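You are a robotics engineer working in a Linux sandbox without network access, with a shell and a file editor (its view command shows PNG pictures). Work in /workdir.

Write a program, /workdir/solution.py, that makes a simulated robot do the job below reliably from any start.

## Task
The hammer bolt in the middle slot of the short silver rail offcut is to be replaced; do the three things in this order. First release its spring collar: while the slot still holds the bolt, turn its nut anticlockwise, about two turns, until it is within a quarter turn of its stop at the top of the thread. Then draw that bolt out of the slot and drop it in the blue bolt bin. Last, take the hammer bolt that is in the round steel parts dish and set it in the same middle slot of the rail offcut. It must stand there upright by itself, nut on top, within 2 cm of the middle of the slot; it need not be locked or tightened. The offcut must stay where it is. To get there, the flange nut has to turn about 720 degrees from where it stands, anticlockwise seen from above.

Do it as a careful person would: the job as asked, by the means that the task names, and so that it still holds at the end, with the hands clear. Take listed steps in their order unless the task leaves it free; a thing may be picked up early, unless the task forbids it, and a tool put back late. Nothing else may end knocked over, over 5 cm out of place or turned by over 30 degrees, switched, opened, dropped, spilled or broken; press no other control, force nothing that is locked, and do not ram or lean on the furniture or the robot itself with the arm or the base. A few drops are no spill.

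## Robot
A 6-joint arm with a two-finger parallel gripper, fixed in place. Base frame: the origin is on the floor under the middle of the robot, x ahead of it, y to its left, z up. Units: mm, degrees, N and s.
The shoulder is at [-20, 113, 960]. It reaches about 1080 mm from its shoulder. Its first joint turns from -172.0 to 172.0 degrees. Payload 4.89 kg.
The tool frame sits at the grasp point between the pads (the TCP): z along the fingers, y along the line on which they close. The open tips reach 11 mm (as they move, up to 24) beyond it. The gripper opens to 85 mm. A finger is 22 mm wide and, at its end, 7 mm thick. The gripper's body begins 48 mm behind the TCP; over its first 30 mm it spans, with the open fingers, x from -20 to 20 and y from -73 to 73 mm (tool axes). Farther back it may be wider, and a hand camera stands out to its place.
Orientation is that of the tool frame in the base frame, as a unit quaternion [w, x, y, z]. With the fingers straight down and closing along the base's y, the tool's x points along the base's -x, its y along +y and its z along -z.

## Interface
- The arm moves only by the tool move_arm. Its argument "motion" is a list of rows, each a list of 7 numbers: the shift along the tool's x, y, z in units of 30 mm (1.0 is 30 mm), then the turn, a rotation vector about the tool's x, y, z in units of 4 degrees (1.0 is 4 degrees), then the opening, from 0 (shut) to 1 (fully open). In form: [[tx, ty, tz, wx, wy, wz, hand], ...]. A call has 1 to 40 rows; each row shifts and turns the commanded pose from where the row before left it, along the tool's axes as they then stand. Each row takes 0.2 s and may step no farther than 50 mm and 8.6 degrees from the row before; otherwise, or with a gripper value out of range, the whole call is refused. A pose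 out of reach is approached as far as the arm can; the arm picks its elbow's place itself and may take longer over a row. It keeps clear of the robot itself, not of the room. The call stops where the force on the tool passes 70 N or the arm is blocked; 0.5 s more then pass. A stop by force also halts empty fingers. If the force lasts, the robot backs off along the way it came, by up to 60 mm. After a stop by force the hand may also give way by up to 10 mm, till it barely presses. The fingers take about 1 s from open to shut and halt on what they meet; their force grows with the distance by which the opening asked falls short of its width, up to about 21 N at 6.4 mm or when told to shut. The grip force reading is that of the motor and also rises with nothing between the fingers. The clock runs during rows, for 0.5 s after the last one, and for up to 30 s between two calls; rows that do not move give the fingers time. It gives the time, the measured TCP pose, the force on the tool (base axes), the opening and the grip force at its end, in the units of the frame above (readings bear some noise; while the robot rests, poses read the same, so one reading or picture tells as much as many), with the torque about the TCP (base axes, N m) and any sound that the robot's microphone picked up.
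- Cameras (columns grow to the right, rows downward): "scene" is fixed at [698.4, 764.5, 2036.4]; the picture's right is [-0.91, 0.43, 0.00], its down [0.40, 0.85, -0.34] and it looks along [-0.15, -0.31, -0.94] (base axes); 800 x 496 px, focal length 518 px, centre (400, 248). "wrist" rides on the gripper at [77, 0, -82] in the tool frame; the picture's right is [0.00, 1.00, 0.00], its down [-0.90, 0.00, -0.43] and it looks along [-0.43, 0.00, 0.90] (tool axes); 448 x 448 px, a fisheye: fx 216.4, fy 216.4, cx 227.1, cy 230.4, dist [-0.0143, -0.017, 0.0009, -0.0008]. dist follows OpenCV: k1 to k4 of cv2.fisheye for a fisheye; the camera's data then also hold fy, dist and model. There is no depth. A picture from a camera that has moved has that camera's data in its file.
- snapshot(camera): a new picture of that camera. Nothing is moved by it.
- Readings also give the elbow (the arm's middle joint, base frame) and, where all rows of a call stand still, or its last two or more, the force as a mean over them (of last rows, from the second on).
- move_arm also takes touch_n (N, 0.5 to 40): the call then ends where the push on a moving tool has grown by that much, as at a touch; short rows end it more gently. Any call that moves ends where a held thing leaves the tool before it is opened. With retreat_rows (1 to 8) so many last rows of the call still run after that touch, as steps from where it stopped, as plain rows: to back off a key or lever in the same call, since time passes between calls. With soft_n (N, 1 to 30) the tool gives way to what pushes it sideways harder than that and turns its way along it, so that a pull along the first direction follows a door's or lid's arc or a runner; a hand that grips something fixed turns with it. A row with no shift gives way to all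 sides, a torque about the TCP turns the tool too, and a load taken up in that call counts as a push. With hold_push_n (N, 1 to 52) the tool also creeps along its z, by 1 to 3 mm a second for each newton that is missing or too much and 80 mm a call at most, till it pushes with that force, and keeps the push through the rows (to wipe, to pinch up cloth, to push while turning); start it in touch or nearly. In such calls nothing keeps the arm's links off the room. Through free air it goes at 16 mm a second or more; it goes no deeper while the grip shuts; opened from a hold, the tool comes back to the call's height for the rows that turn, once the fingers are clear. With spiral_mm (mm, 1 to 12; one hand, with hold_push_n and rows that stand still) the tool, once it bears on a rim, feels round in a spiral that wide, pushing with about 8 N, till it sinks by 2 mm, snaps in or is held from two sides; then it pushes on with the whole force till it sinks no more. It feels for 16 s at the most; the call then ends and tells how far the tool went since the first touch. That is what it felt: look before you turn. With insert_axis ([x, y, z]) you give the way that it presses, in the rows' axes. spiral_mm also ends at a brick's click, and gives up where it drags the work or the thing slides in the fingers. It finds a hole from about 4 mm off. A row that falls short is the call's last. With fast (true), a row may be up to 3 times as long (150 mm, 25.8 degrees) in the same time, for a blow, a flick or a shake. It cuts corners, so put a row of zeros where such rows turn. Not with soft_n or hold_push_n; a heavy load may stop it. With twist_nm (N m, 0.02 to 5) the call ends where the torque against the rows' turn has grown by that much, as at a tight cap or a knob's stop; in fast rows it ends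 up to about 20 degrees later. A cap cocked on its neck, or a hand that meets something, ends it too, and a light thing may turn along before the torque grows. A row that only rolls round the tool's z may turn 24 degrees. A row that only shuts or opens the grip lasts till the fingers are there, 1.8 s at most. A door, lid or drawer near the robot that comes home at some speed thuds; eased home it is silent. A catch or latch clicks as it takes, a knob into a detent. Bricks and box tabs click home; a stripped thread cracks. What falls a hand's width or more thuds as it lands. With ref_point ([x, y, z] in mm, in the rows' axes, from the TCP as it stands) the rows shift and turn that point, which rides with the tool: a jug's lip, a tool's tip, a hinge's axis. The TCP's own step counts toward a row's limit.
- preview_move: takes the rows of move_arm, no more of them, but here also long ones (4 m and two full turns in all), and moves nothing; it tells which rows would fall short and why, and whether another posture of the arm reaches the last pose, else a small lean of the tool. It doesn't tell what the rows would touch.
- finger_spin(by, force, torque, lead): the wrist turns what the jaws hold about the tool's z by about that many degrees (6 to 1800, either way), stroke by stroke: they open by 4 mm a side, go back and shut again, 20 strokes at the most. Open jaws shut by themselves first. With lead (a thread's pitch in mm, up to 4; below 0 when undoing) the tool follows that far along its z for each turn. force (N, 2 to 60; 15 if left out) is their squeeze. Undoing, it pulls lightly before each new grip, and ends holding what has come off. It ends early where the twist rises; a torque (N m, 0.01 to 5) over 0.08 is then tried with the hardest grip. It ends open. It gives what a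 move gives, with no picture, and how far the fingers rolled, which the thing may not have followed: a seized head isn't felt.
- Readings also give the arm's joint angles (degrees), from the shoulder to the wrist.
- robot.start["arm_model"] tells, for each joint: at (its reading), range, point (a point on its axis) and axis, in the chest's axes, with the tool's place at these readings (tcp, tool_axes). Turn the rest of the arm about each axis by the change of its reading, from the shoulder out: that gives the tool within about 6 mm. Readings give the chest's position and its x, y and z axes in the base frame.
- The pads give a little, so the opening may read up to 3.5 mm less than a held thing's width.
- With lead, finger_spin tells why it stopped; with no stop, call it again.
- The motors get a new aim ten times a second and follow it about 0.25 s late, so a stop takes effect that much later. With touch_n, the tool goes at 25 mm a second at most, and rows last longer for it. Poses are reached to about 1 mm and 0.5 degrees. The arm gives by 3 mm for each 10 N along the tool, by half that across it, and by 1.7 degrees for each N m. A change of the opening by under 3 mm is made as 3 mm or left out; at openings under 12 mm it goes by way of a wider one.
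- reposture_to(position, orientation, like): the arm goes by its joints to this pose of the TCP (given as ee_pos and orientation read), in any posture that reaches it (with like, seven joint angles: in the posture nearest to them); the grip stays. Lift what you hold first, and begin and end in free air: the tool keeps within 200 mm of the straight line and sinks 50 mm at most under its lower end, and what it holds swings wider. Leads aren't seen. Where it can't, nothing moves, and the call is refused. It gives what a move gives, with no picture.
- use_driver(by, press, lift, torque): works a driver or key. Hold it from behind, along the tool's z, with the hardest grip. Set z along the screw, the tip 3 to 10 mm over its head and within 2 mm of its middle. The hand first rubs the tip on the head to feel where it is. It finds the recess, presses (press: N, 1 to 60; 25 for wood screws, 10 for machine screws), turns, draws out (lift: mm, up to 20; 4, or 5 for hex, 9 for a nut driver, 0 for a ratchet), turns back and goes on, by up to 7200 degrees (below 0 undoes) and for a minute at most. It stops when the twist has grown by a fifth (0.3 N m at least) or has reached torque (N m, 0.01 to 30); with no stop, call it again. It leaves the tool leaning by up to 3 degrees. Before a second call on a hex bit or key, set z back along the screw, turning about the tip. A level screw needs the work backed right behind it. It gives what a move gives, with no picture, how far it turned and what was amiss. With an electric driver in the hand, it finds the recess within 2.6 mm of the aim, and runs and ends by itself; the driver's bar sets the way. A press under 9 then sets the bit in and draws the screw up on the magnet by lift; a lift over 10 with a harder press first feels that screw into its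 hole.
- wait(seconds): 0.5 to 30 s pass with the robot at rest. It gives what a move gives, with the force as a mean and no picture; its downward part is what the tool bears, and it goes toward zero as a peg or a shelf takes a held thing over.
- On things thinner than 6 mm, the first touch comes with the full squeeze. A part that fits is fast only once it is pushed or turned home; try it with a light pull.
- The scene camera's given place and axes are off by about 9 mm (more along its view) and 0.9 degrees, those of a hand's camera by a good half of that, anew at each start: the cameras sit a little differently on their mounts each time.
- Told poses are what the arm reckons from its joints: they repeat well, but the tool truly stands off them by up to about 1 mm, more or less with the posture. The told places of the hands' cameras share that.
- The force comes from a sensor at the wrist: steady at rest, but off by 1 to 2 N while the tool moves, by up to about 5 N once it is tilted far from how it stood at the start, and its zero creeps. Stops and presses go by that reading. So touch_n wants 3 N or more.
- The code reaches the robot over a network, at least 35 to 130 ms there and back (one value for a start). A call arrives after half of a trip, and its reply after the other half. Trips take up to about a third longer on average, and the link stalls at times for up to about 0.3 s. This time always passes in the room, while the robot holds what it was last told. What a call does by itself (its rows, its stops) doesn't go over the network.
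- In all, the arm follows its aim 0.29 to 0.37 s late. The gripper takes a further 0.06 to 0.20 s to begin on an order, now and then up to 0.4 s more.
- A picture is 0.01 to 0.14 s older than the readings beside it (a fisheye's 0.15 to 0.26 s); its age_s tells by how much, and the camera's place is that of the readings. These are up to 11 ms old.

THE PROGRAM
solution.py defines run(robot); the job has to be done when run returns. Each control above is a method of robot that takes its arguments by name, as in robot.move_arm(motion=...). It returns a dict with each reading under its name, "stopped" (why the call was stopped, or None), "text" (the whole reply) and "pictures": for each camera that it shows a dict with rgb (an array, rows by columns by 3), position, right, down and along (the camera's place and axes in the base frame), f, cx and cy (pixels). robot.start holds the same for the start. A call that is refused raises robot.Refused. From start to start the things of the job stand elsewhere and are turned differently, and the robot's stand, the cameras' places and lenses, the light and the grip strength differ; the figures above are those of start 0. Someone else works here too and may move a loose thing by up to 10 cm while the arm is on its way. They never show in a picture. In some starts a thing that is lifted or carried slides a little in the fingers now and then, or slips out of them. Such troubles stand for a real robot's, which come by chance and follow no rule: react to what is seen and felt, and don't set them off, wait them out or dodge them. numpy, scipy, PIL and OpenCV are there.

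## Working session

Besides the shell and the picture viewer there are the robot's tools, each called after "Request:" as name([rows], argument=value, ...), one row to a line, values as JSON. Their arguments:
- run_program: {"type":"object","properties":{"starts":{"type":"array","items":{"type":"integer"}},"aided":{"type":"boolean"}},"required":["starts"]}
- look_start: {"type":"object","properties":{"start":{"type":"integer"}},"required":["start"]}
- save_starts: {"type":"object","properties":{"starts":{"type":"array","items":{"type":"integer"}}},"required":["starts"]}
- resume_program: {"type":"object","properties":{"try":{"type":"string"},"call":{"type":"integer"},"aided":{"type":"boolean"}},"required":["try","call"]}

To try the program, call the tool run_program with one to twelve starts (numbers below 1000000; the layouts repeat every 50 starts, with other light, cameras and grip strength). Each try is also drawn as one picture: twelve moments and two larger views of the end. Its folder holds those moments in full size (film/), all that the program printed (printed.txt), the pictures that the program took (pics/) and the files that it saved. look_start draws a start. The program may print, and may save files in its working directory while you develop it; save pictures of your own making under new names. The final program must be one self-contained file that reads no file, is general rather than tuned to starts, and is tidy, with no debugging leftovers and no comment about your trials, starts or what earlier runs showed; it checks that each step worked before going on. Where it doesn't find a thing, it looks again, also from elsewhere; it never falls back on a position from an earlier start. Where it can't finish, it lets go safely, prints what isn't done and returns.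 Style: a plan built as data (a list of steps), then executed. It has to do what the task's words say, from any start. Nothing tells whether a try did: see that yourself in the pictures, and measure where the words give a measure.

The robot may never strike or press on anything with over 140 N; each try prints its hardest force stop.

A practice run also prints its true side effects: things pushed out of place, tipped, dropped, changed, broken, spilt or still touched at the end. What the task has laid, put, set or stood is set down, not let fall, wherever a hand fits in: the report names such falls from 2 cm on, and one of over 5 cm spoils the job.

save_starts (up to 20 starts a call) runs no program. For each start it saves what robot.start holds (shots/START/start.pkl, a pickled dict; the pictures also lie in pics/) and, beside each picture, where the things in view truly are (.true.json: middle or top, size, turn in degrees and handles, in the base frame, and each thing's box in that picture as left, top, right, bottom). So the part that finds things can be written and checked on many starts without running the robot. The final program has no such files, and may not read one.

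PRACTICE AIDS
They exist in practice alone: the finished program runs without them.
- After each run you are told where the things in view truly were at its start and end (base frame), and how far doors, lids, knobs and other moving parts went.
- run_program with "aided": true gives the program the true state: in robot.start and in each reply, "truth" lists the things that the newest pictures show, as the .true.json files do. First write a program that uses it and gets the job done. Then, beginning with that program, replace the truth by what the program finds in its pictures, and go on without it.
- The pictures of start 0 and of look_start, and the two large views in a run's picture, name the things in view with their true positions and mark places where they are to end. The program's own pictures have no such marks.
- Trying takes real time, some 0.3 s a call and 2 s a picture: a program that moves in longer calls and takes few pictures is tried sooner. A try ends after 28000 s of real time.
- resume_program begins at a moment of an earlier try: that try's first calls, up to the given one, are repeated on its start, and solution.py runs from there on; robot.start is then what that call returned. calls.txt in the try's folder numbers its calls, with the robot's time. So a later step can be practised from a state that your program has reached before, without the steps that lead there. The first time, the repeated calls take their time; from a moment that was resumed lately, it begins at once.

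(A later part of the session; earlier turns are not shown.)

Request:
run_program(starts=[40,41,42,43,44,45,46,47,48,49])

```text
start 40: the program ran to its end; ended at 255 s after 102 calls; force stops 0; side effects: none; picture: runs/038_start40/film.png
truly, at the start (base frame, mm): flange nut middle [507.0, 649.0, 975.0], turned to 720.0 degrees (shut 0.0, open 3703.0); hammer bolt middle [507.0, 649.0, 965.0], turned -85.0 degrees; bolt bin middle [880.0, 367.0, 912.0], turned 17.0 degrees; hammer bolt middle [420.0, 390.0, 890.0], turned 0.0 degrees; rail offcut middle [507.0, 649.0, 900.0], turned -85.0 degrees; flange nut middle [420.0, 390.0, 904.0], turned to 0.0 degrees (shut 0.0, open 3703.0); sprung washer middle [420.0, 390.0, 878.0], slid to -0.0 (shut 0.0, open 18.0); steel parts dish middle [420.0, 390.0, 871.0], turned 0.0 degrees
truly, at the end (base frame, mm): flange nut middle [860.0, 386.0, 894.0], turned to 0.0 degrees (shut 0.0, open 3703.0); bolt bin middle [880.0, 367.0, 912.0], turned 17.0 degrees; hammer bolt middle [507.0, 648.0, 965.0], turned 92.0 degrees; rail offcut middle [507.0, 649.0, 900.0], turned -85.0 degrees; flange nut middle [507.0, 648.0, 979.0], turned to 0.0 degrees (shut 0.0, open 3703.0); sprung washer middle [507.0, 648.0, 953.0], slid to -0.0 (shut 0.0, open 18.0); marker pen middle [740.0, 680.0, 859.0], turned 25.0 degrees; ring spanner middle [753.0, 596.0, 854.0], turned 12.0 degrees; steel parts dish middle [420.0, 390.0, 871.0], turned 0.0 degrees; short bracket middle [780.0, 820.0, 856.0], turned 70.0 degrees
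truly, parts that move: flange nut turns from 0 (shut) to 3703 (open) degrees: 720 at the start, 720 to 720 on the way, 720 at the end; flange nut turns from 0 (shut) to 3703 (open) degrees: 0 at the start, 0 to 0 on the way, 0 at the end; sprung washer slides from 0 (shut) to 18 (open) mm: -0 at the start, -0 to -0 on the way, -0 at the end; flange nut turns from 0 (shut) to 3703 (open) degrees: 720 at the start, 532.6 to 720 on the way, 532.6 at the end; flange nut turns from 0 (shut) to 3703 (open) degrees: 412.6 at the start, 412.6 to 412.6 on the way, 412.6 at the end; flange nut turns from 0 (shut) to 3703 (open) degrees: 412.2 at the start, 412.2 to 412.2 on the way, 412.2 at the end; flange nut turns from 0 (shut) to 3703 (open) degrees: 293 at the start, 292.9 to 293 on the way, 292.9 at the end; flange nut turns from 0 (shut) to 3703 (open) degrees: 292.6 at the start, 292.6 to 292.6 on the way, 292.6 at the end
The bolt is replaced.

start 41: the program ran to its end; ended at 272 s after 112 calls; force stops 0; side effects: none; picture: runs/038_start41/film.png
truly, at the start (base frame, mm): flange nut middle [261.0, 456.0, 975.0], turned to 720.0 degrees (shut 0.0, open 3703.0); hammer bolt middle [261.0, 456.0, 965.0], turned -97.0 degrees; bolt bin middle [693.0, 447.0, 912.0], turned 16.0 degrees; hammer bolt middle [420.0, 440.0, 890.0], turned 0.0 degrees; rail offcut middle [261.0, 456.0, 900.0], turned -97.0 degrees; sprung washer middle [261.0, 456.0, 953.0], slid to -0.0 (shut 0.0, open 18.0)
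truly, at the end (base frame, mm): flange nut middle [689.0, 468.0, 894.0], turned to 0.0 degrees (shut 0.0, open 3703.0); hammer bolt middle [689.0, 468.0, 880.0], turned -125.0 degrees; bolt bin middle [693.0, 447.0, 913.0], turned 16.0 degrees; hammer bolt middle [261.0, 455.0, 965.0], turned -99.0 degrees; rail offcut middle [261.0, 456.0, 900.0], turned -97.0 degrees; flange nut middle [261.0, 455.0, 979.0], turned to 0.0 degrees (shut 0.0, open 3703.0); sprung washer middle [261.0, 455.0, 953.0], slid to -0.0 (shut 0.0, open 18.0); steel parts dish middle [420.0, 440.0, 871.0], turned 0.0 degrees
truly, parts that move: flange nut turns from 0 (shut) to 3703 (open) degrees: 720 at the start, 720 to 720 on the way, 720 at the end; sprung washer slides from 0 (shut) to 18 (open) mm: -0 at the start, -0 to -0 on the way, -0 at the end; flange nut turns from 0 (shut) to 3703 (open) degrees: 720 at the start, 720 to 720 on the way, 720 at the end; flange nut turns from 0 (shut) to 3703 (open) degrees: 0 at the start, 0 to 0 on the way, 0 at the end; flange nut turns from 0 (shut) to 3703 (open) degrees: 636.4 at the start, 516.3 to 636.4 on the way, 516.3 at the end; flange nut turns from 0 (shut) to 3703 (open) degrees: 516.3 at the start, 396.4 to 516.3 on the way, 396.4 at the end; flange nut turns from 0 (shut) to 3703 (open) degrees: 276.1 at the start, 156.2 to 276.1 on the way, 156.2 at the end; flange nut turns from 0 (shut) to 3703 (open) degrees: 276.1 at the start, 276.1 to 276.1 on the way, 276.1 at the end
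The bolt is replaced.

start 42: the program ran to its end; ended at 243 s after 97 calls; force stops 0; side effects: none; picture: runs/038_start42/film.png
truly, at the start (base frame, mm): flange nut middle [793.0, 321.0, 975.0], turned to 720.0 degrees (shut 0.0, open 3703.0); bolt bin middle [960.0, -346.0, 912.0], turned 74.0 degrees; rail offcut middle [793.0, 321.0, 900.0], turned -89.0 degrees
truly, at the end (base frame, mm): hammer bolt middle [1010.0, -375.0, 869.0], turned 110.0 degrees; bolt bin middle [961.0, -346.0, 912.0], turned 74.0 degrees; hammer bolt middle [793.0, 320.0, 965.0], turned 89.0 degrees; rail offcut middle [793.0, 321.0, 900.0], turned -89.0 degrees; flange nut middle [793.0, 320.0, 979.0], turned to 0.0 degrees (shut 0.0, open 3703.0); sprung washer middle [793.0, 320.0, 953.0], slid to -0.0 (shut 0.0, open 18.0); slotted rail middle [984.0, 502.0, 900.0], turned -45.0 degrees
truly, parts that move: flange nut turns from 0 (shut) to 3703 (open) degrees: 720 at the start, 0 to 720 on the way, 0 at the end; flange nut turns from 0 (shut) to 3703 (open) degrees: 720 at the start, 720 to 720 on the way, 720 at the end; sprung washer slides from 0 (shut) to 18 (open) mm: -0 at the start, -0 to -0 on the way, -0 at the end; flange nut turns from 0 (shut) to 3703 (open) degrees: 0 at the start, 0 to 0 on the way, 0 at the end; flange nut turns from 0 (shut) to 3703 (open) degrees: 620.5 at the start, 620.5 to 620.5 on the way, 620.5 at the end; flange nut turns from 0 (shut) to 3703 (open) degrees: 620.1 at the start, 620.1 to 620.1 on the way, 620.1 at the end; flange nut turns from 0 (shut) to 3703 (open) degrees: 501.5 at the start, 381 to 501.5 on the way, 381 at the end; flange nut turns from 0 (shut) to 3703 (open) degrees: 381.4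 at the start, 381.3 to 381.4 on the way, 381.3 at the end
The bolt is replaced.

start 43: the program ran to its end; ended at 232 s after 95 calls; force stops 0; side effects: none; picture: runs/038_start43/film.png
truly, at the start (base frame, mm): flange nut middle [188.0, 587.0, 975.0], turned to 720.0 degrees (shut 0.0, open 3703.0); hammer bolt middle [188.0, 587.0, 965.0], turned -77.0 degrees; bolt bin middle [763.0, 437.0, 912.0], turned 67.0 degrees; hammer bolt middle [370.0, 440.0, 890.0], turned 0.0 degrees; rail offcut middle [188.0, 587.0, 900.0], turned -77.0 degrees; sprung washer middle [188.0, 587.0, 953.0], slid to -0.0 (shut 0.0, open 18.0); flange nut middle [370.0, 440.0, 904.0], turned to 0.0 degrees (shut 0.0, open 3703.0)
truly, at the end (base frame, mm): flange nut middle [746.0, 446.0, 894.0], turned to 0.0 degrees (shut 0.0, open 3703.0); hammer bolt middle [746.0, 446.0, 880.0], turned -120.0 degrees; bolt bin middle [763.0, 437.0, 912.0], turned 67.0 degrees; hammer bolt middle [187.0, 586.0, 965.0], turned 103.0 degrees; rail offcut middle [188.0, 587.0, 900.0], turned -77.0 degrees; flange nut middle [187.0, 586.0, 979.0], turned to 0.0 degrees (shut 0.0, open 3703.0); sprung washer middle [187.0, 586.0, 953.0], slid to -0.0 (shut 0.0, open 18.0); steel parts dish middle [370.0, 440.0, 871.0], turned 0.0 degrees
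truly, parts that move: flange nut turns from 0 (shut) to 3703 (open) degrees: 720 at the start, 720 to 720 on the way, 720 at the end; sprung washer slides from 0 (shut) to 18 (open) mm: -0 at the start, -0 to -0 on the way, -0 at the end; flange nut turns from 0 (shut) to 3703 (open) degrees: 0 at the start, 0 to 0 on the way, 0 at the end; flange nut turns from 0 (shut) to 3703 (open) degrees: 720 at the start, 521.4 to 720 on the way, 521.4 at the end; flange nut turns from 0 (shut) to 3703 (open) degrees: 640.1 at the start, 521.4 to 640.1 on the way, 521.4 at the end; flange nut turns from 0 (shut) to 3703 (open) degrees: 401.4 at the start, 401.4 to 401.4 on the way, 401.4 at the end; flange nut turns from 0 (shut) to 3703 (open) degrees: 281.7 at the start, 161.8 to 281.7 on the way, 161.8 at the end; flange nut turns from 0 (shut) to 3703 (open) degrees: 161.7 at the start, 161.7 to 161.7 on the way, 161.7 at the end
The bolt is replaced.

start 44: the program ran to its end; ended at 234 s after 96 calls; force stops 0; side effects: none; picture: runs/038_start44/film.png
truly, at the start (base frame, mm): flange nut middle [286.0, 771.0, 975.0], turned to 720.0 degrees (shut 0.0, open 3703.0); hammer bolt middle [286.0, 771.0, 965.0], turned 105.0 degrees; bolt bin middle [786.0, 407.0, 912.0], turned 77.0 degrees; rail offcut middle [286.0, 771.0, 900.0], turned 105.0 degrees
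truly, at the end (base frame, mm): flange nut middle [703.0, 408.0, 866.0], turned to -0.0 degrees (shut 0.0, open 3703.0); hammer bolt middle [716.0, 408.0, 869.0], turned 111.0 degrees; bolt bin middle [786.0, 407.0, 912.0], turned 77.0 degrees; hammer bolt middle [287.0, 771.0, 965.0], turned 104.0 degrees; rail offcut middle [286.0, 771.0, 900.0], turned 105.0 degrees; flange nut middle [287.0, 771.0, 979.0], turned to 0.2 degrees (shut 0.0, open 3703.0); sprung washer middle [287.0, 771.0, 953.0], slid to -0.0 (shut 0.0, open 18.0); slotted rail middle [291.0, 1050.0, 900.0], turned 0.0 degrees
truly, parts that move: flange nut turns from 0 (shut) to 3703 (open) degrees: 720 at the start, 720 to 720 on the way, 720 at the end; flange nut turns from 0 (shut) to 3703 (open) degrees: 720 at the start, 720 to 720 on the way, 720 at the end; sprung washer slides from 0 (shut) to 18 (open) mm: -0 at the start, -0 to -0 on the way, -0 at the end; flange nut turns from 0 (shut) to 3703 (open) degrees: 0 at the start, 0 to 0 on the way, 0 at the end; flange nut turns from 0 (shut) to 3703 (open) degrees: 642.5 at the start, 642.5 to 642.5 on the way, 642.5 at the end; flange nut turns from 0 (shut) to 3703 (open) degrees: 524.9 at the start, 524.9 to 524.9 on the way, 524.9 at the end; flange nut turns from 0 (shut) to 3703 (open) degrees: 402.5 at the start, 402.5 to 402.5 on the way, 402.5 at the end; flange nut turns from 0 (shut) to 3703 (open) degrees: 402.1 at the start, 402.1 to 402.1 on the way, 402.1 at the end
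The bolt is replaced.

start 45: the program ran to its end; ended at 236 s after 97 calls; force stops 0; side effects: none; picture: runs/038_start45/film.png
truly, at the start (base frame, mm): flange nut middle [243.0, 748.0, 975.0], turned to 720.0 degrees (shut 0.0, open 3703.0); hammer bolt middle [243.0, 748.0, 965.0], turned -59.0 degrees; bolt bin middle [749.0, 503.0, 912.0], turned 169.0 degrees; hammer bolt middle [420.0, 490.0, 890.0], turned 0.0 degrees; rail offcut middle [243.0, 748.0, 900.0], turned -59.0 degrees
truly, at the end (base frame, mm): flange nut middle [747.0, 486.0, 894.0], turned to 0.0 degrees (shut 0.0, open 3703.0); hammer bolt middle [747.0, 486.0, 880.0], turned -102.0 degrees; bolt bin middle [749.0, 503.0, 912.0], turned 169.0 degrees; hammer bolt middle [244.0, 747.0, 965.0], turned 121.0 degrees; rail offcut middle [243.0, 748.0, 900.0], turned -59.0 degrees; flange nut middle [244.0, 747.0, 979.0], turned to 0.2 degrees (shut 0.0, open 3703.0); sprung washer middle [244.0, 747.0, 953.0], slid to -0.0 (shut 0.0, open 18.0); steel parts dish middle [420.0, 490.0, 871.0], turned 0.0 degrees; slotted rail middle [291.0, 1100.0, 900.0], turned 0.0 degrees
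truly, parts that move: flange nut turns from 0 (shut) to 3703 (open) degrees: 720 at the start, 720 to 720 on the way, 720 at the end; flange nut turns from 0 (shut) to 3703 (open) degrees: 720 at the start, 720 to 720 on the way, 720 at the end; sprung washer slides from 0 (shut) to 18 (open) mm: -0 at the start, -0 to -0 on the way, -0 at the end; flange nut turns from 0 (shut) to 3703 (open) degrees: 0 at the start, 0 to 0 on the way, -0 at the end; flange nut turns from 0 (shut) to 3703 (open) degrees: 658 at the start, 538.4 to 658 on the way, 538.4 at the end; flange nut turns from 0 (shut) to 3703 (open) degrees: 418.4 at the start, 418.4 to 418.4 on the way, 418.4 at the end; flange nut turns from 0 (shut) to 3703 (open) degrees: 298.8 at the start, 178.8 to 298.8 on the way, 178.8 at the end; flange nut turns from 0 (shut) to 3703 (open) degrees: 58.7 at the start, -0 to 58.7 on the way, -0 at the end
The bolt is replaced.

start 46: the program ran to its end; ended at 233 s after 96 calls; force stops 0; side effects: none; picture: runs/038_start46/film.png
truly, at the start (base frame, mm): flange nut middle [133.0, 684.0, 975.0], turned to 720.0 degrees (shut 0.0, open 3703.0); hammer bolt middle [133.0, 684.0, 965.0], turned -129.0 degrees; bolt bin middle [759.0, 393.0, 912.0], turned 97.0 degrees; hammer bolt middle [370.0, 440.0, 890.0], turned 0.0 degrees; rail offcut middle [133.0, 684.0, 900.0], turned -129.0 degrees; sprung washer middle [133.0, 684.0, 953.0], slid to -0.0 (shut 0.0, open 18.0)
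truly, at the end (base frame, mm): flange nut middle [745.0, 447.0, 866.0], turned to 0.0 degrees (shut 0.0, open 3703.0); hammer bolt middle [743.0, 434.0, 869.0], turned 176.0 degrees; bolt bin middle [759.0, 393.0, 912.0], turned 97.0 degrees; hammer bolt middle [133.0, 683.0, 965.0], turned 50.0 degrees; rail offcut middle [133.0, 684.0, 900.0], turned -129.0 degrees; flange nut middle [133.0, 683.0, 979.0], turned to 0.0 degrees (shut 0.0, open 3703.0); sprung washer middle [133.0, 683.0, 953.0], slid to -0.0 (shut 0.0, open 18.0); steel parts dish middle [370.0, 440.0, 871.0], turned 0.0 degrees
truly, parts that move: flange nut turns from 0 (shut) to 3703 (open) degrees: 720 at the start, 0 to 720 on the way, 0 at the end; sprung washer slides from 0 (shut) to 18 (open) mm: -0 at the start, -0 to -0 on the way, -0 at the end; flange nut turns from 0 (shut) to 3703 (open) degrees: 720 at the start, 720 to 720 on the way, 720 at the end; flange nut turns from 0 (shut) to 3703 (open) degrees: 0 at the start, 0 to 0 on the way, 0 at the end; flange nut turns from 0 (shut) to 3703 (open) degrees: 720 at the start, 720 to 720 on the way, 720 at the end; flange nut turns from 0 (shut) to 3703 (open) degrees: 641.2 at the start, 641.2 to 641.2 on the way, 641.2 at the end; flange nut turns from 0 (shut) to 3703 (open) degrees: 641.2 at the start, 641.2 to 641.2 on the way, 641.2 at the end; flange nut turns from 0 (shut) to 3703 (open) degrees: 522.4 at the start, 522.3 to 522.4 on the way, 522.3 at the end
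The bolt is replaced.

start 47: the program ran to its end; ended at 240 s after 98 calls; force stops 0; side effects: none; picture: runs/038_start47/film.png
truly, at the start (base frame, mm): flange nut middle [793.0, -18.0, 975.0], turned to 720.0 degrees (shut 0.0, open 3703.0); hammer bolt middle [793.0, -18.0, 965.0], turned -22.0 degrees; bolt bin middle [413.0, -380.0, 912.0], turned -28.0 degrees; hammer bolt middle [440.0, 80.0, 890.0], turned -90.0 degrees; rail offcut middle [793.0, -18.0, 900.0], turned -22.0 degrees
truly, at the end (base frame, mm): flange nut middle [424.0, -364.0, 894.0], turned to 0.0 degrees (shut 0.0, open 3703.0); hammer bolt middle [424.0, -364.0, 880.0], turned -74.0 degrees; bolt bin middle [413.0, -380.0, 912.0], turned -28.0 degrees; hammer bolt middle [793.0, -18.0, 965.0], turned -22.0 degrees; rail offcut middle [793.0, -18.0, 900.0], turned -22.0 degrees; flange nut middle [793.0, -18.0, 979.0], turned to 0.0 degrees (shut 0.0, open 3703.0); sprung washer middle [793.0, -18.0, 953.0], slid to -0.0 (shut 0.0, open 18.0); marker pen middle [730.0, -240.0, 859.0], turned -65.0 degrees; short bracket middle [870.0, -280.0, 856.0], turned -20.0 degrees; ring spanner middle [646.0, -253.0, 854.0], turned -78.0 degrees; slotted rail middle [1050.0, 208.0, 900.0], turned -90.0 degrees
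truly, parts that move: flange nut turns from 0 (shut) to 3703 (open) degrees: 720 at the start, 0 to 720 on the way, 0 at the end; flange nut turns from 0 (shut) to 3703 (open) degrees: 720 at the start, 720 to 720 on the way, 720 at the end; sprung washer slides from 0 (shut) to 18 (open) mm: -0 at the start, -0 to -0 on the way, -0 at the end; flange nut turns from 0 (shut) to 3703 (open) degrees: 0 at the start, 0 to 0 on the way, 0 at the end; flange nut turns from 0 (shut) to 3703 (open) degrees: 653.6 at the start, 533.5 to 653.6 on the way, 533.5 at the end; flange nut turns from 0 (shut) to 3703 (open) degrees: 413.8 at the start, 413.7 to 413.8 on the way, 413.7 at the end; flange nut turns from 0 (shut) to 3703 (open) degrees: 293.4 at the start, 170.2 to 293.4 on the way, 170.2 at the end; flange nut turns from 0 (shut) to 3703 (open) degrees: 170.3 at the start, 170.3 to 170.3 on the way, 170.3 at the end
The bolt is replaced.

start 48: the program ran to its end; ended at 244 s after 100 calls; force stops 0; side effects: none; picture: runs/038_start48/film.png
truly, at the start (base frame, mm): flange nut middle [193.0, 554.0, 975.0], turned to 720.0 degrees (shut 0.0, open 3703.0); hammer bolt middle [193.0, 554.0, 965.0], turned 130.0 degrees; bolt bin middle [670.0, 469.0, 912.0], turned 108.0 degrees; rail offcut middle [193.0, 554.0, 900.0], turned 130.0 degrees; sprung washer middle [193.0, 554.0, 953.0], slid to -0.0 (shut 0.0, open 18.0)
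truly, at the end (base frame, mm): flange nut middle [651.0, 464.0, 894.0], turned to 0.0 degrees (shut 0.0, open 3703.0); bolt bin middle [670.0, 469.0, 913.0], turned 108.0 degrees; hammer bolt middle [195.0, 553.0, 965.0], turned 128.0 degrees; rail offcut middle [193.0, 554.0, 900.0], turned 130.0 degrees; flange nut middle [195.0, 553.0, 979.0], turned to 0.0 degrees (shut 0.0, open 3703.0); sprung washer middle [195.0, 553.0, 953.0], slid to -0.0 (shut 0.0, open 18.0); steel parts dish middle [420.0, 440.0, 871.0], turned 0.0 degrees
truly, parts that move: flange nut turns from 0 (shut) to 3703 (open) degrees: 720 at the start, 720 to 720 on the way, 720 at the end; sprung washer slides from 0 (shut) to 18 (open) mm: -0 at the start, -0 to -0 on the way, -0 at the end; flange nut turns from 0 (shut) to 3703 (open) degrees: 720 at the start, 720 to 720 on the way, 720 at the end; flange nut turns from 0 (shut) to 3703 (open) degrees: 0 at the start, 0 to 0 on the way, 0 at the end; flange nut turns from 0 (shut) to 3703 (open) degrees: 720 at the start, 720 to 720 on the way, 720 at the end; flange nut turns from 0 (shut) to 3703 (open) degrees: 610 at the start, 610 to 610 on the way, 610 at the end; flange nut turns from 0 (shut) to 3703 (open) degrees: 610 at the start, 610 to 610 on the way, 610 at the end; flange nut turns from 0 (shut) to 3703 (open) degrees: 490.3 at the start, 490.3 to 490.3 on the way, 490.3 at the end
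The bolt is replaced.

start 49: the program ran to its end; ended at 236 s after 95 calls; force stops 0; side effects: none; picture: runs/038_start49/film.png
truly, at the start (base frame, mm): flange nut middle [797.0, 310.0, 975.0], turned to 720.0 degrees (shut 0.0, open 3703.0); hammer bolt middle [797.0, 310.0, 965.0], turned -89.0 degrees; bolt bin middle [505.0, 24.0, 912.0], turned -175.0 degrees; hammer bolt middle [440.0, 380.0, 890.0], turned -90.0 degrees; rail offcut middle [797.0, 310.0, 900.0], turned -89.0 degrees
truly, at the end (base frame, mm): flange nut middle [508.0, 3.0, 894.0], turned to 0.0 degrees (shut 0.0, open 3703.0); hammer bolt middle [508.0, 3.0, 880.0], turned -119.0 degrees; bolt bin middle [505.0, 24.0, 912.0], turned -175.0 degrees; hammer bolt middle [797.0, 309.0, 965.0], turned -91.0 degrees; rail offcut middle [797.0, 310.0, 900.0], turned -89.0 degrees; flange nut middle [797.0, 309.0, 979.0], turned to 0.0 degrees (shut 0.0, open 3703.0); sprung washer middle [797.0, 309.0, 953.0], slid to -0.0 (shut 0.0, open 18.0); marker pen middle [730.0, 60.0, 859.0], turned -65.0 degrees; short bracket middle [870.0, 20.0, 856.0], turned -20.0 degrees; slotted rail middle [1050.0, 509.0, 900.0], turned -90.0 degrees; ring spanner middle [646.0, 47.0, 854.0], turned -78.0 degrees
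truly, parts that move: flange nut turns from 0 (shut) to 3703 (open) degrees: 720 at the start, 720 to 720 on the way, 720 at the end; flange nut turns from 0 (shut) to 3703 (open) degrees: 720 at the start, 720 to 720 on the way, 720 at the end; sprung washer slides from 0 (shut) to 18 (open) mm: -0 at the start, -0 to -0 on the way, -0 at the end; flange nut turns from 0 (shut) to 3703 (open) degrees: 0 at the start, 0 to 0 on the way, 0 at the end; flange nut turns from 0 (shut) to 3703 (open) degrees: 621.3 at the start, 621.2 to 621.3 on the way, 621.2 at the end; flange nut turns from 0 (shut) to 3703 (open) degrees: 501.4 at the start, 381.6 to 501.4 on the way, 381.6 at the end; flange nut turns from 0 (shut) to 3703 (open) degrees: 501.2 at the start, 501.2 to 501.2 on the way, 501.2 at the end; flange nut turns from 0 (shut) to 3703 (open) degrees: 261.6 at the start, 140.5 to 261.6 on the way, 140.5 at the end
The bolt is replaced.
```

```bash
cd /workdir && cmp solution.py runs/038_start40/solution.py && echo "solution.py is the file that was tried"; python - <<'E'
import numpy as np
from PIL import Image,ImageDraw
D={40:((860,386),(880,367,17),(507,648),(507,649)),41:((689,468),(693,447,16),(261,455),(261,456)),42:((1010,-375),(961,-346,74),(793,320),(793,321)),
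43:((746,446),(763,437,67),(187,586),(188,587)),44:((716,408),(786,407,77),(287,771),(286,771)),45:((747,486),(749,503,169),(244,747),(243,748)),
46:((743,434),(759,393,97),(133,683),(133,684)),47:((424,-364),(413,-380,-28),(793,-18),(793,-18)),48:((651,464),(670,469,108),(195,553),(193,554)),49:((508,3),(505,24,-175),(797,309),(797,310)),
313:((1036,322),(988,400,-155),(455,617),(456,617)),325:((369,-556),(368,-576,-2),(775,-204),(777,-204)),300:((883,479),(878,432,-64),(377,721),(376,723)),329:((561,-563),(559,-570,178),(841,65),(842,65))}
for s,(o,b,n,r) in D.items():
    a=np.radians(b[2]+90);d=np.subtract(o,b[:2]);u=d@[np.cos(a),np.sin(a)];v=d@[-np.sin(a),np.cos(a)]
    print(s,'old bolt in bin axes',round(u),round(v),'inside' if abs(u)<115 and abs(v)<73 else 'OUTSIDE','| new bolt off middle',round(float(np.linalg.norm(np.subtract(n,r))),1))
for k,ss in enumerate((range(40,45),range(45,50))):
    o=Image.new('RGB',(1280,2000))
    for i,s in enumerate(ss):
        im=Image.open(f'runs/038_start{s}/film.png').convert('RGB').crop((0,600,1280,1000));ImageDraw.Draw(im).text((650,5),f'start {s}',fill='white');o.paste(im,(0,400*i))
    o.save(f'v/final{k}.png')
E
cat runs/038_start4*/printed.txt; for s in 40 41 42 43 44 45 46 47 48 49; do echo -n "$s: "; grep -c . runs/038_start$s/calls.txt; done; tail -45 runs/038_start41/calls.txt | cut -c1-170
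```

```text
solution.py is the file that was tried
40 old bolt in bin axes 24 14 inside | new bolt off middle 1.0
41 old bolt in bin axes 21 -2 inside | new bolt off middle 1.0
42 old bolt in bin axes -55 14 inside | new bolt off middle 1.0
43 old bolt in bin axes 19 -2 inside | new bolt off middle 1.4
44 old bolt in bin axes 68 15 inside | new bolt off middle 1.0
45 old bolt in bin axes 17 1 inside | new bolt off middle 1.4
46 old bolt in bin axes 11 -43 inside | new bolt off middle 1.0
47 old bolt in bin axes 19 -2 inside | new bolt off middle 0.0
48 old bolt in bin axes 20 -1 inside | new bolt off middle 2.2
49 old bolt in bin axes 21 1 inside | new bolt off middle 1.0
313 old bolt in bin axes 91 11 inside | new bolt off middle 1.0
325 old bolt in bin axes 20 0 inside | new bolt off middle 2.0
300 old bolt in bin axes 25 40 inside | new bolt off middle 2.2
329 old bolt in bin axes -7 2 inside | new bolt off middle 1.0
The bolt is replaced.
The bolt is replaced.
The bolt is replaced.
The bolt is replaced.
The bolt is replaced.
The bolt is replaced.
The bolt is replaced.
The bolt is replaced.
The bolt is replaced.
The bolt is replaced.
40: 102
41: 112
42: 97
43: 95
44: 96
45: 97
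46: 96
47: 98
48: 100
49: 95
68 172.4 s move_arm
69 172.4 s snapshot
70 175.6 s move_arm
71 175.7 s snapshot
72 181.9 s move_arm
73 184.7 s move_arm
74 186.0 s move_arm
75 187.1 s move_arm
76 189.8 s move_arm
77 191.6 s move_arm
78 194.3 s move_arm
79 195.4 s move_arm
80 195.4 s snapshot
81 199.5 s move_arm
82 199.6 s snapshot
83 200.9 s move_arm
84 200.9 s snapshot
85 208.1 s move_arm
86 209.2 s move_arm
87 213.0 s move_arm
88 214.1 s move_arm
89 215.7 s move_arm
90 217.4 s move_arm
91 224.2 s move_arm
92 227.1 s move_arm
93 228.4 s move_arm
94 229.5 s move_arm
95 232.2 s move_arm
96 237.0 s move_arm
97 238.1 s move_arm
98 238.1 s snapshot
99 239.5 s move_arm
100 239.5 s snapshot
101 244.2 s move_arm
102 250.2 s move_arm
103 251.3 s move_arm
104 252.6 s move_arm
105 254.3 s move_arm
106 258.7 s move_arm
107 258.8 s snapshot
108 261.9 s move_arm
109 261.9 s snapshot
110 265.1 s move_arm
111 265.1 s snapshot
112 271.7 s move_arm
```

View /workdir/v/final0.png

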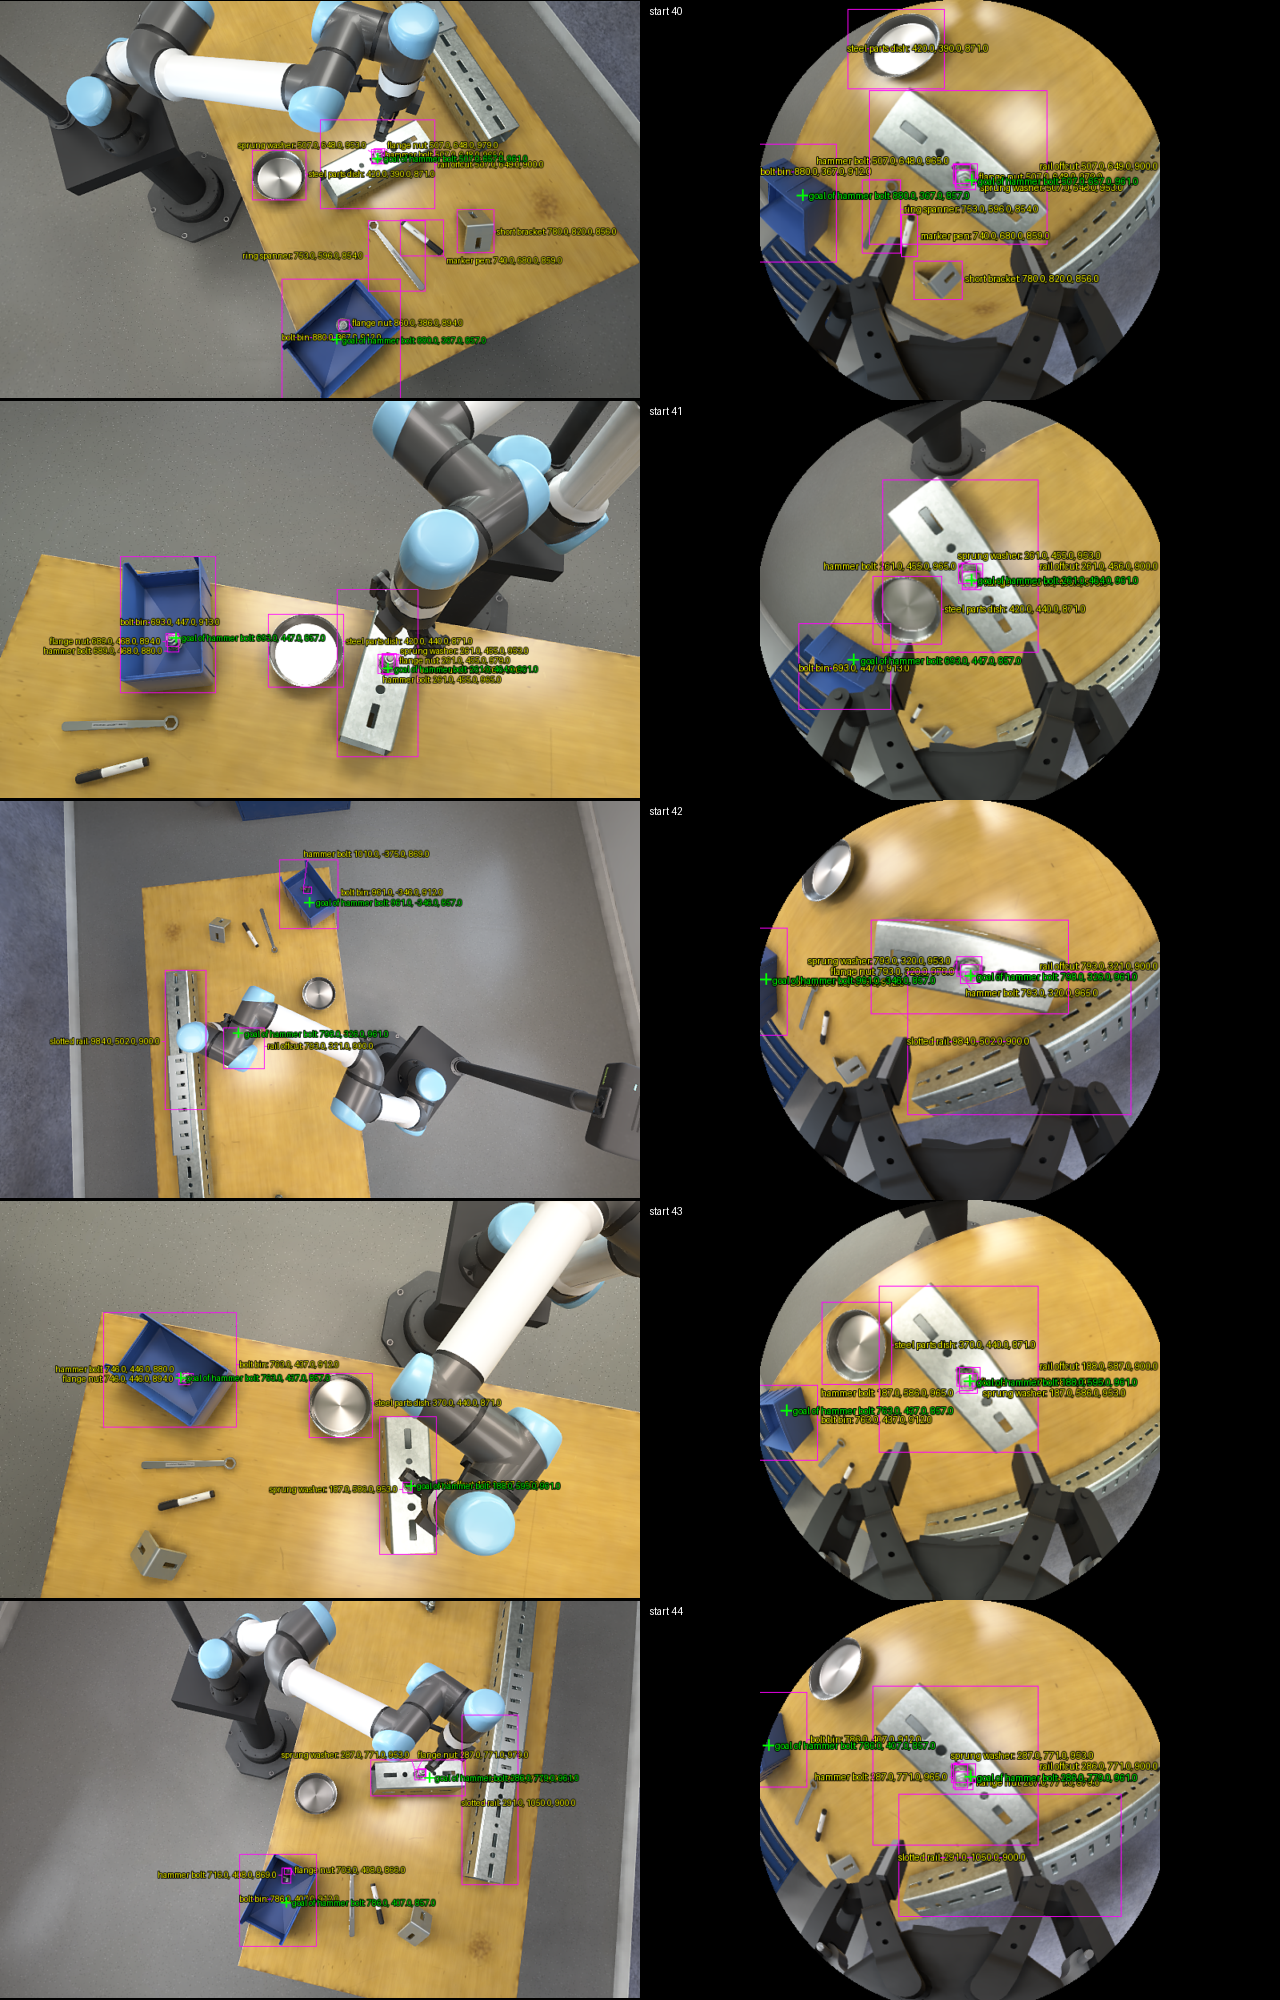

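View /workdir/v/final1.png

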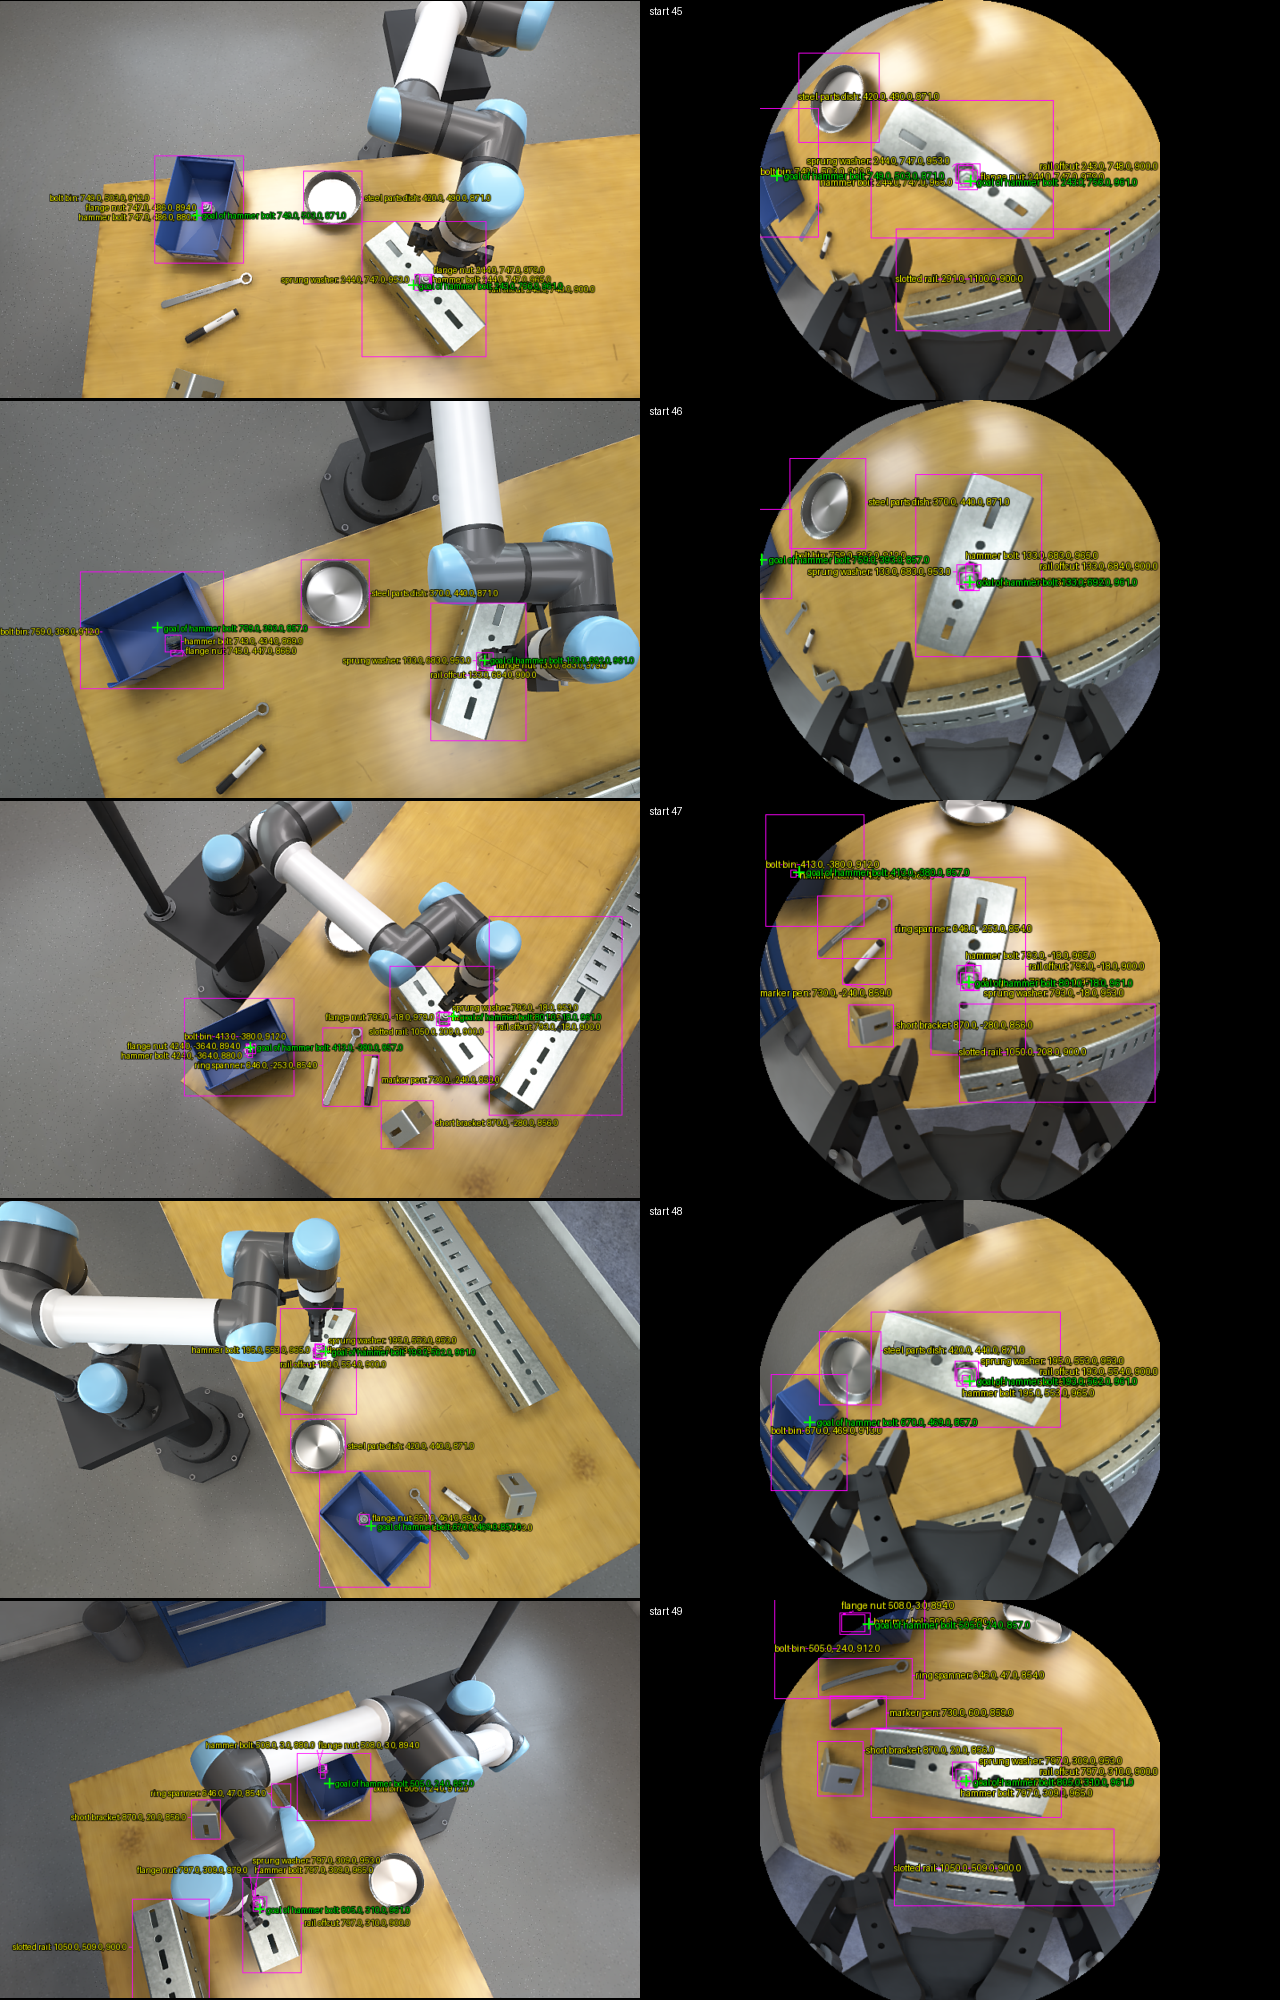

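```bash
cd /workdir && for d in runs/037_* runs/038_*; do echo -n "$(basename $d): "; awk '{printf "%s", ($NF=="snapshot")?"S":"."}' $d/calls.txt; echo; done; ls runs/038_start41/pics | tail -24; ls runs/037_start329/pics | tail -24
```

```text
037_start300: .S....S.S.S.S......................................S.S......S.S..S.S.S.S........S.S.S......S.S..S.
037_start313: .S....S.S.S.S......................................S.S.S......S.S..S.S.S.S.......S.S..S......S.S.S.
037_start325: .S....S.S.S.S......................................S.S......S.S..S.S.S.S.......S.S.S......S.S.S.
037_start329: .S....S.S.S.S......................................S.SSS.S.S......S.S..S.S.S.S.......S.S.S...............S.S.S.
038_start40: .S....S.S.S.S.....................................S.S......S.S..S.S.S.S.......S..S.S............S.S.S.
038_start41: .S....S.S.S.S.....................................S.S......S.S..S.S.S.S........S.S.S.............S.S......S.S.S.
038_start42: .S....S.S.S.S......................................S.S......S.S..S.S.S.S........S.S.S......S.S.S.
038_start43: .S....S.S.S.S....................................S.S.......S.S.S.S.S.S........S.S.S......S.S.S.
038_start44: .S....S.S.S.S......................................S.S......S.S.S.S..S.S.......S.S.S......S.S.S.
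038_start45: .S....S.S.S.S......................................S.S......S.S.S.S.S..S.......S..S.S......S.S.S.
038_start46: .S....S.S.S.S.....................................S.S......S.S..S.S.S.S........S.S.S......S.S.S.
038_start47: .S.....S.S.S.S.....................................S.S......S..S..S.S.S.S.......S.S..S......S.S.S.
038_start48: .S....S.S.S.S....................................S.S.......S.S.S.S.S.S.......S.S.S............S.S.S.
038_start49: .S....S.S.S.S....................................S.S......S.S.S.S.S.S.........S.S.S......S.S.S.
088_wrist.json
088_wrist.png
090_wrist.json
090_wrist.png
093_wrist.json
093_wrist.png
095_wrist.json
095_wrist.png
106_wrist.json
106_wrist.png
108_wrist.json
108_wrist.png
110_wrist.json
110_wrist.png
127_wrist.json
127_wrist.png
129_wrist.json
129_wrist.png
137_wrist.json
137_wrist.png
139_wrist.json
139_wrist.png
142_wrist.json
142_wrist.png
088_wrist.json
088_wrist.png
091_wrist.json
091_wrist.png
094_wrist.json
094_wrist.png
096_wrist.json
096_wrist.png
099_wrist.json
099_wrist.png
101_wrist.json
101_wrist.png
111_wrist.json
111_wrist.png
113_wrist.json
113_wrist.png
115_wrist.json
115_wrist.png
133_wrist.json
133_wrist.png
136_wrist.json
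136_wrist.png
138_wrist.json
138_wrist.png
```

```bash
cd /workdir && python - <<'E'
from PIL import Image,ImageDraw
import glob
fs=[f'runs/038_start41/pics/{n}_wrist.png' for n in ('108','110','127','129')]
o=Image.new('RGB',(1280,400))
for i,f in enumerate(fs):
    im=Image.open(f).convert('RGB').crop((167,200,287,350)).resize((320,400),Image.LANCZOS);ImageDraw.Draw(im).text((4,4),f[-13:],fill='red');o.paste(im,(320*i,0))
o.save('v/regrip41.png')
E
```

```text
(no output)
```

View /workdir/v/regrip41.png

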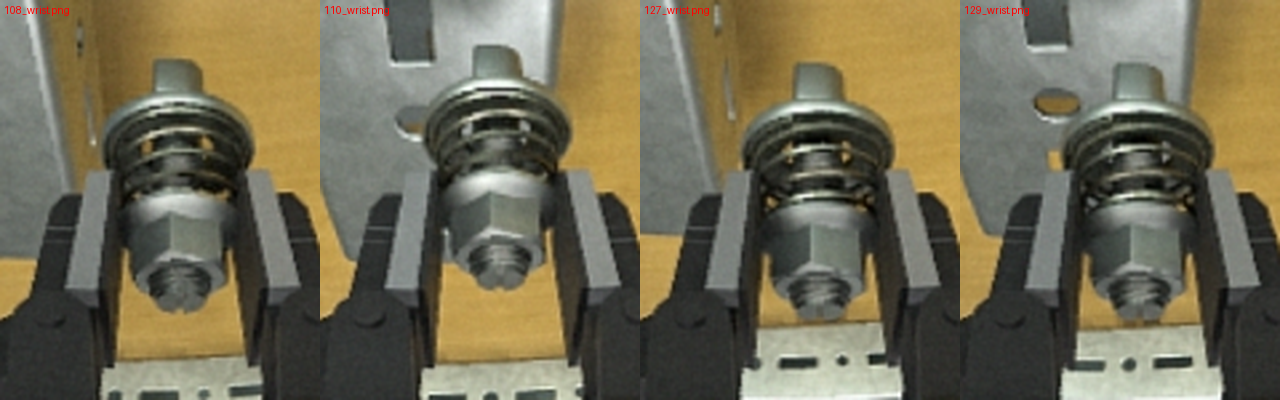

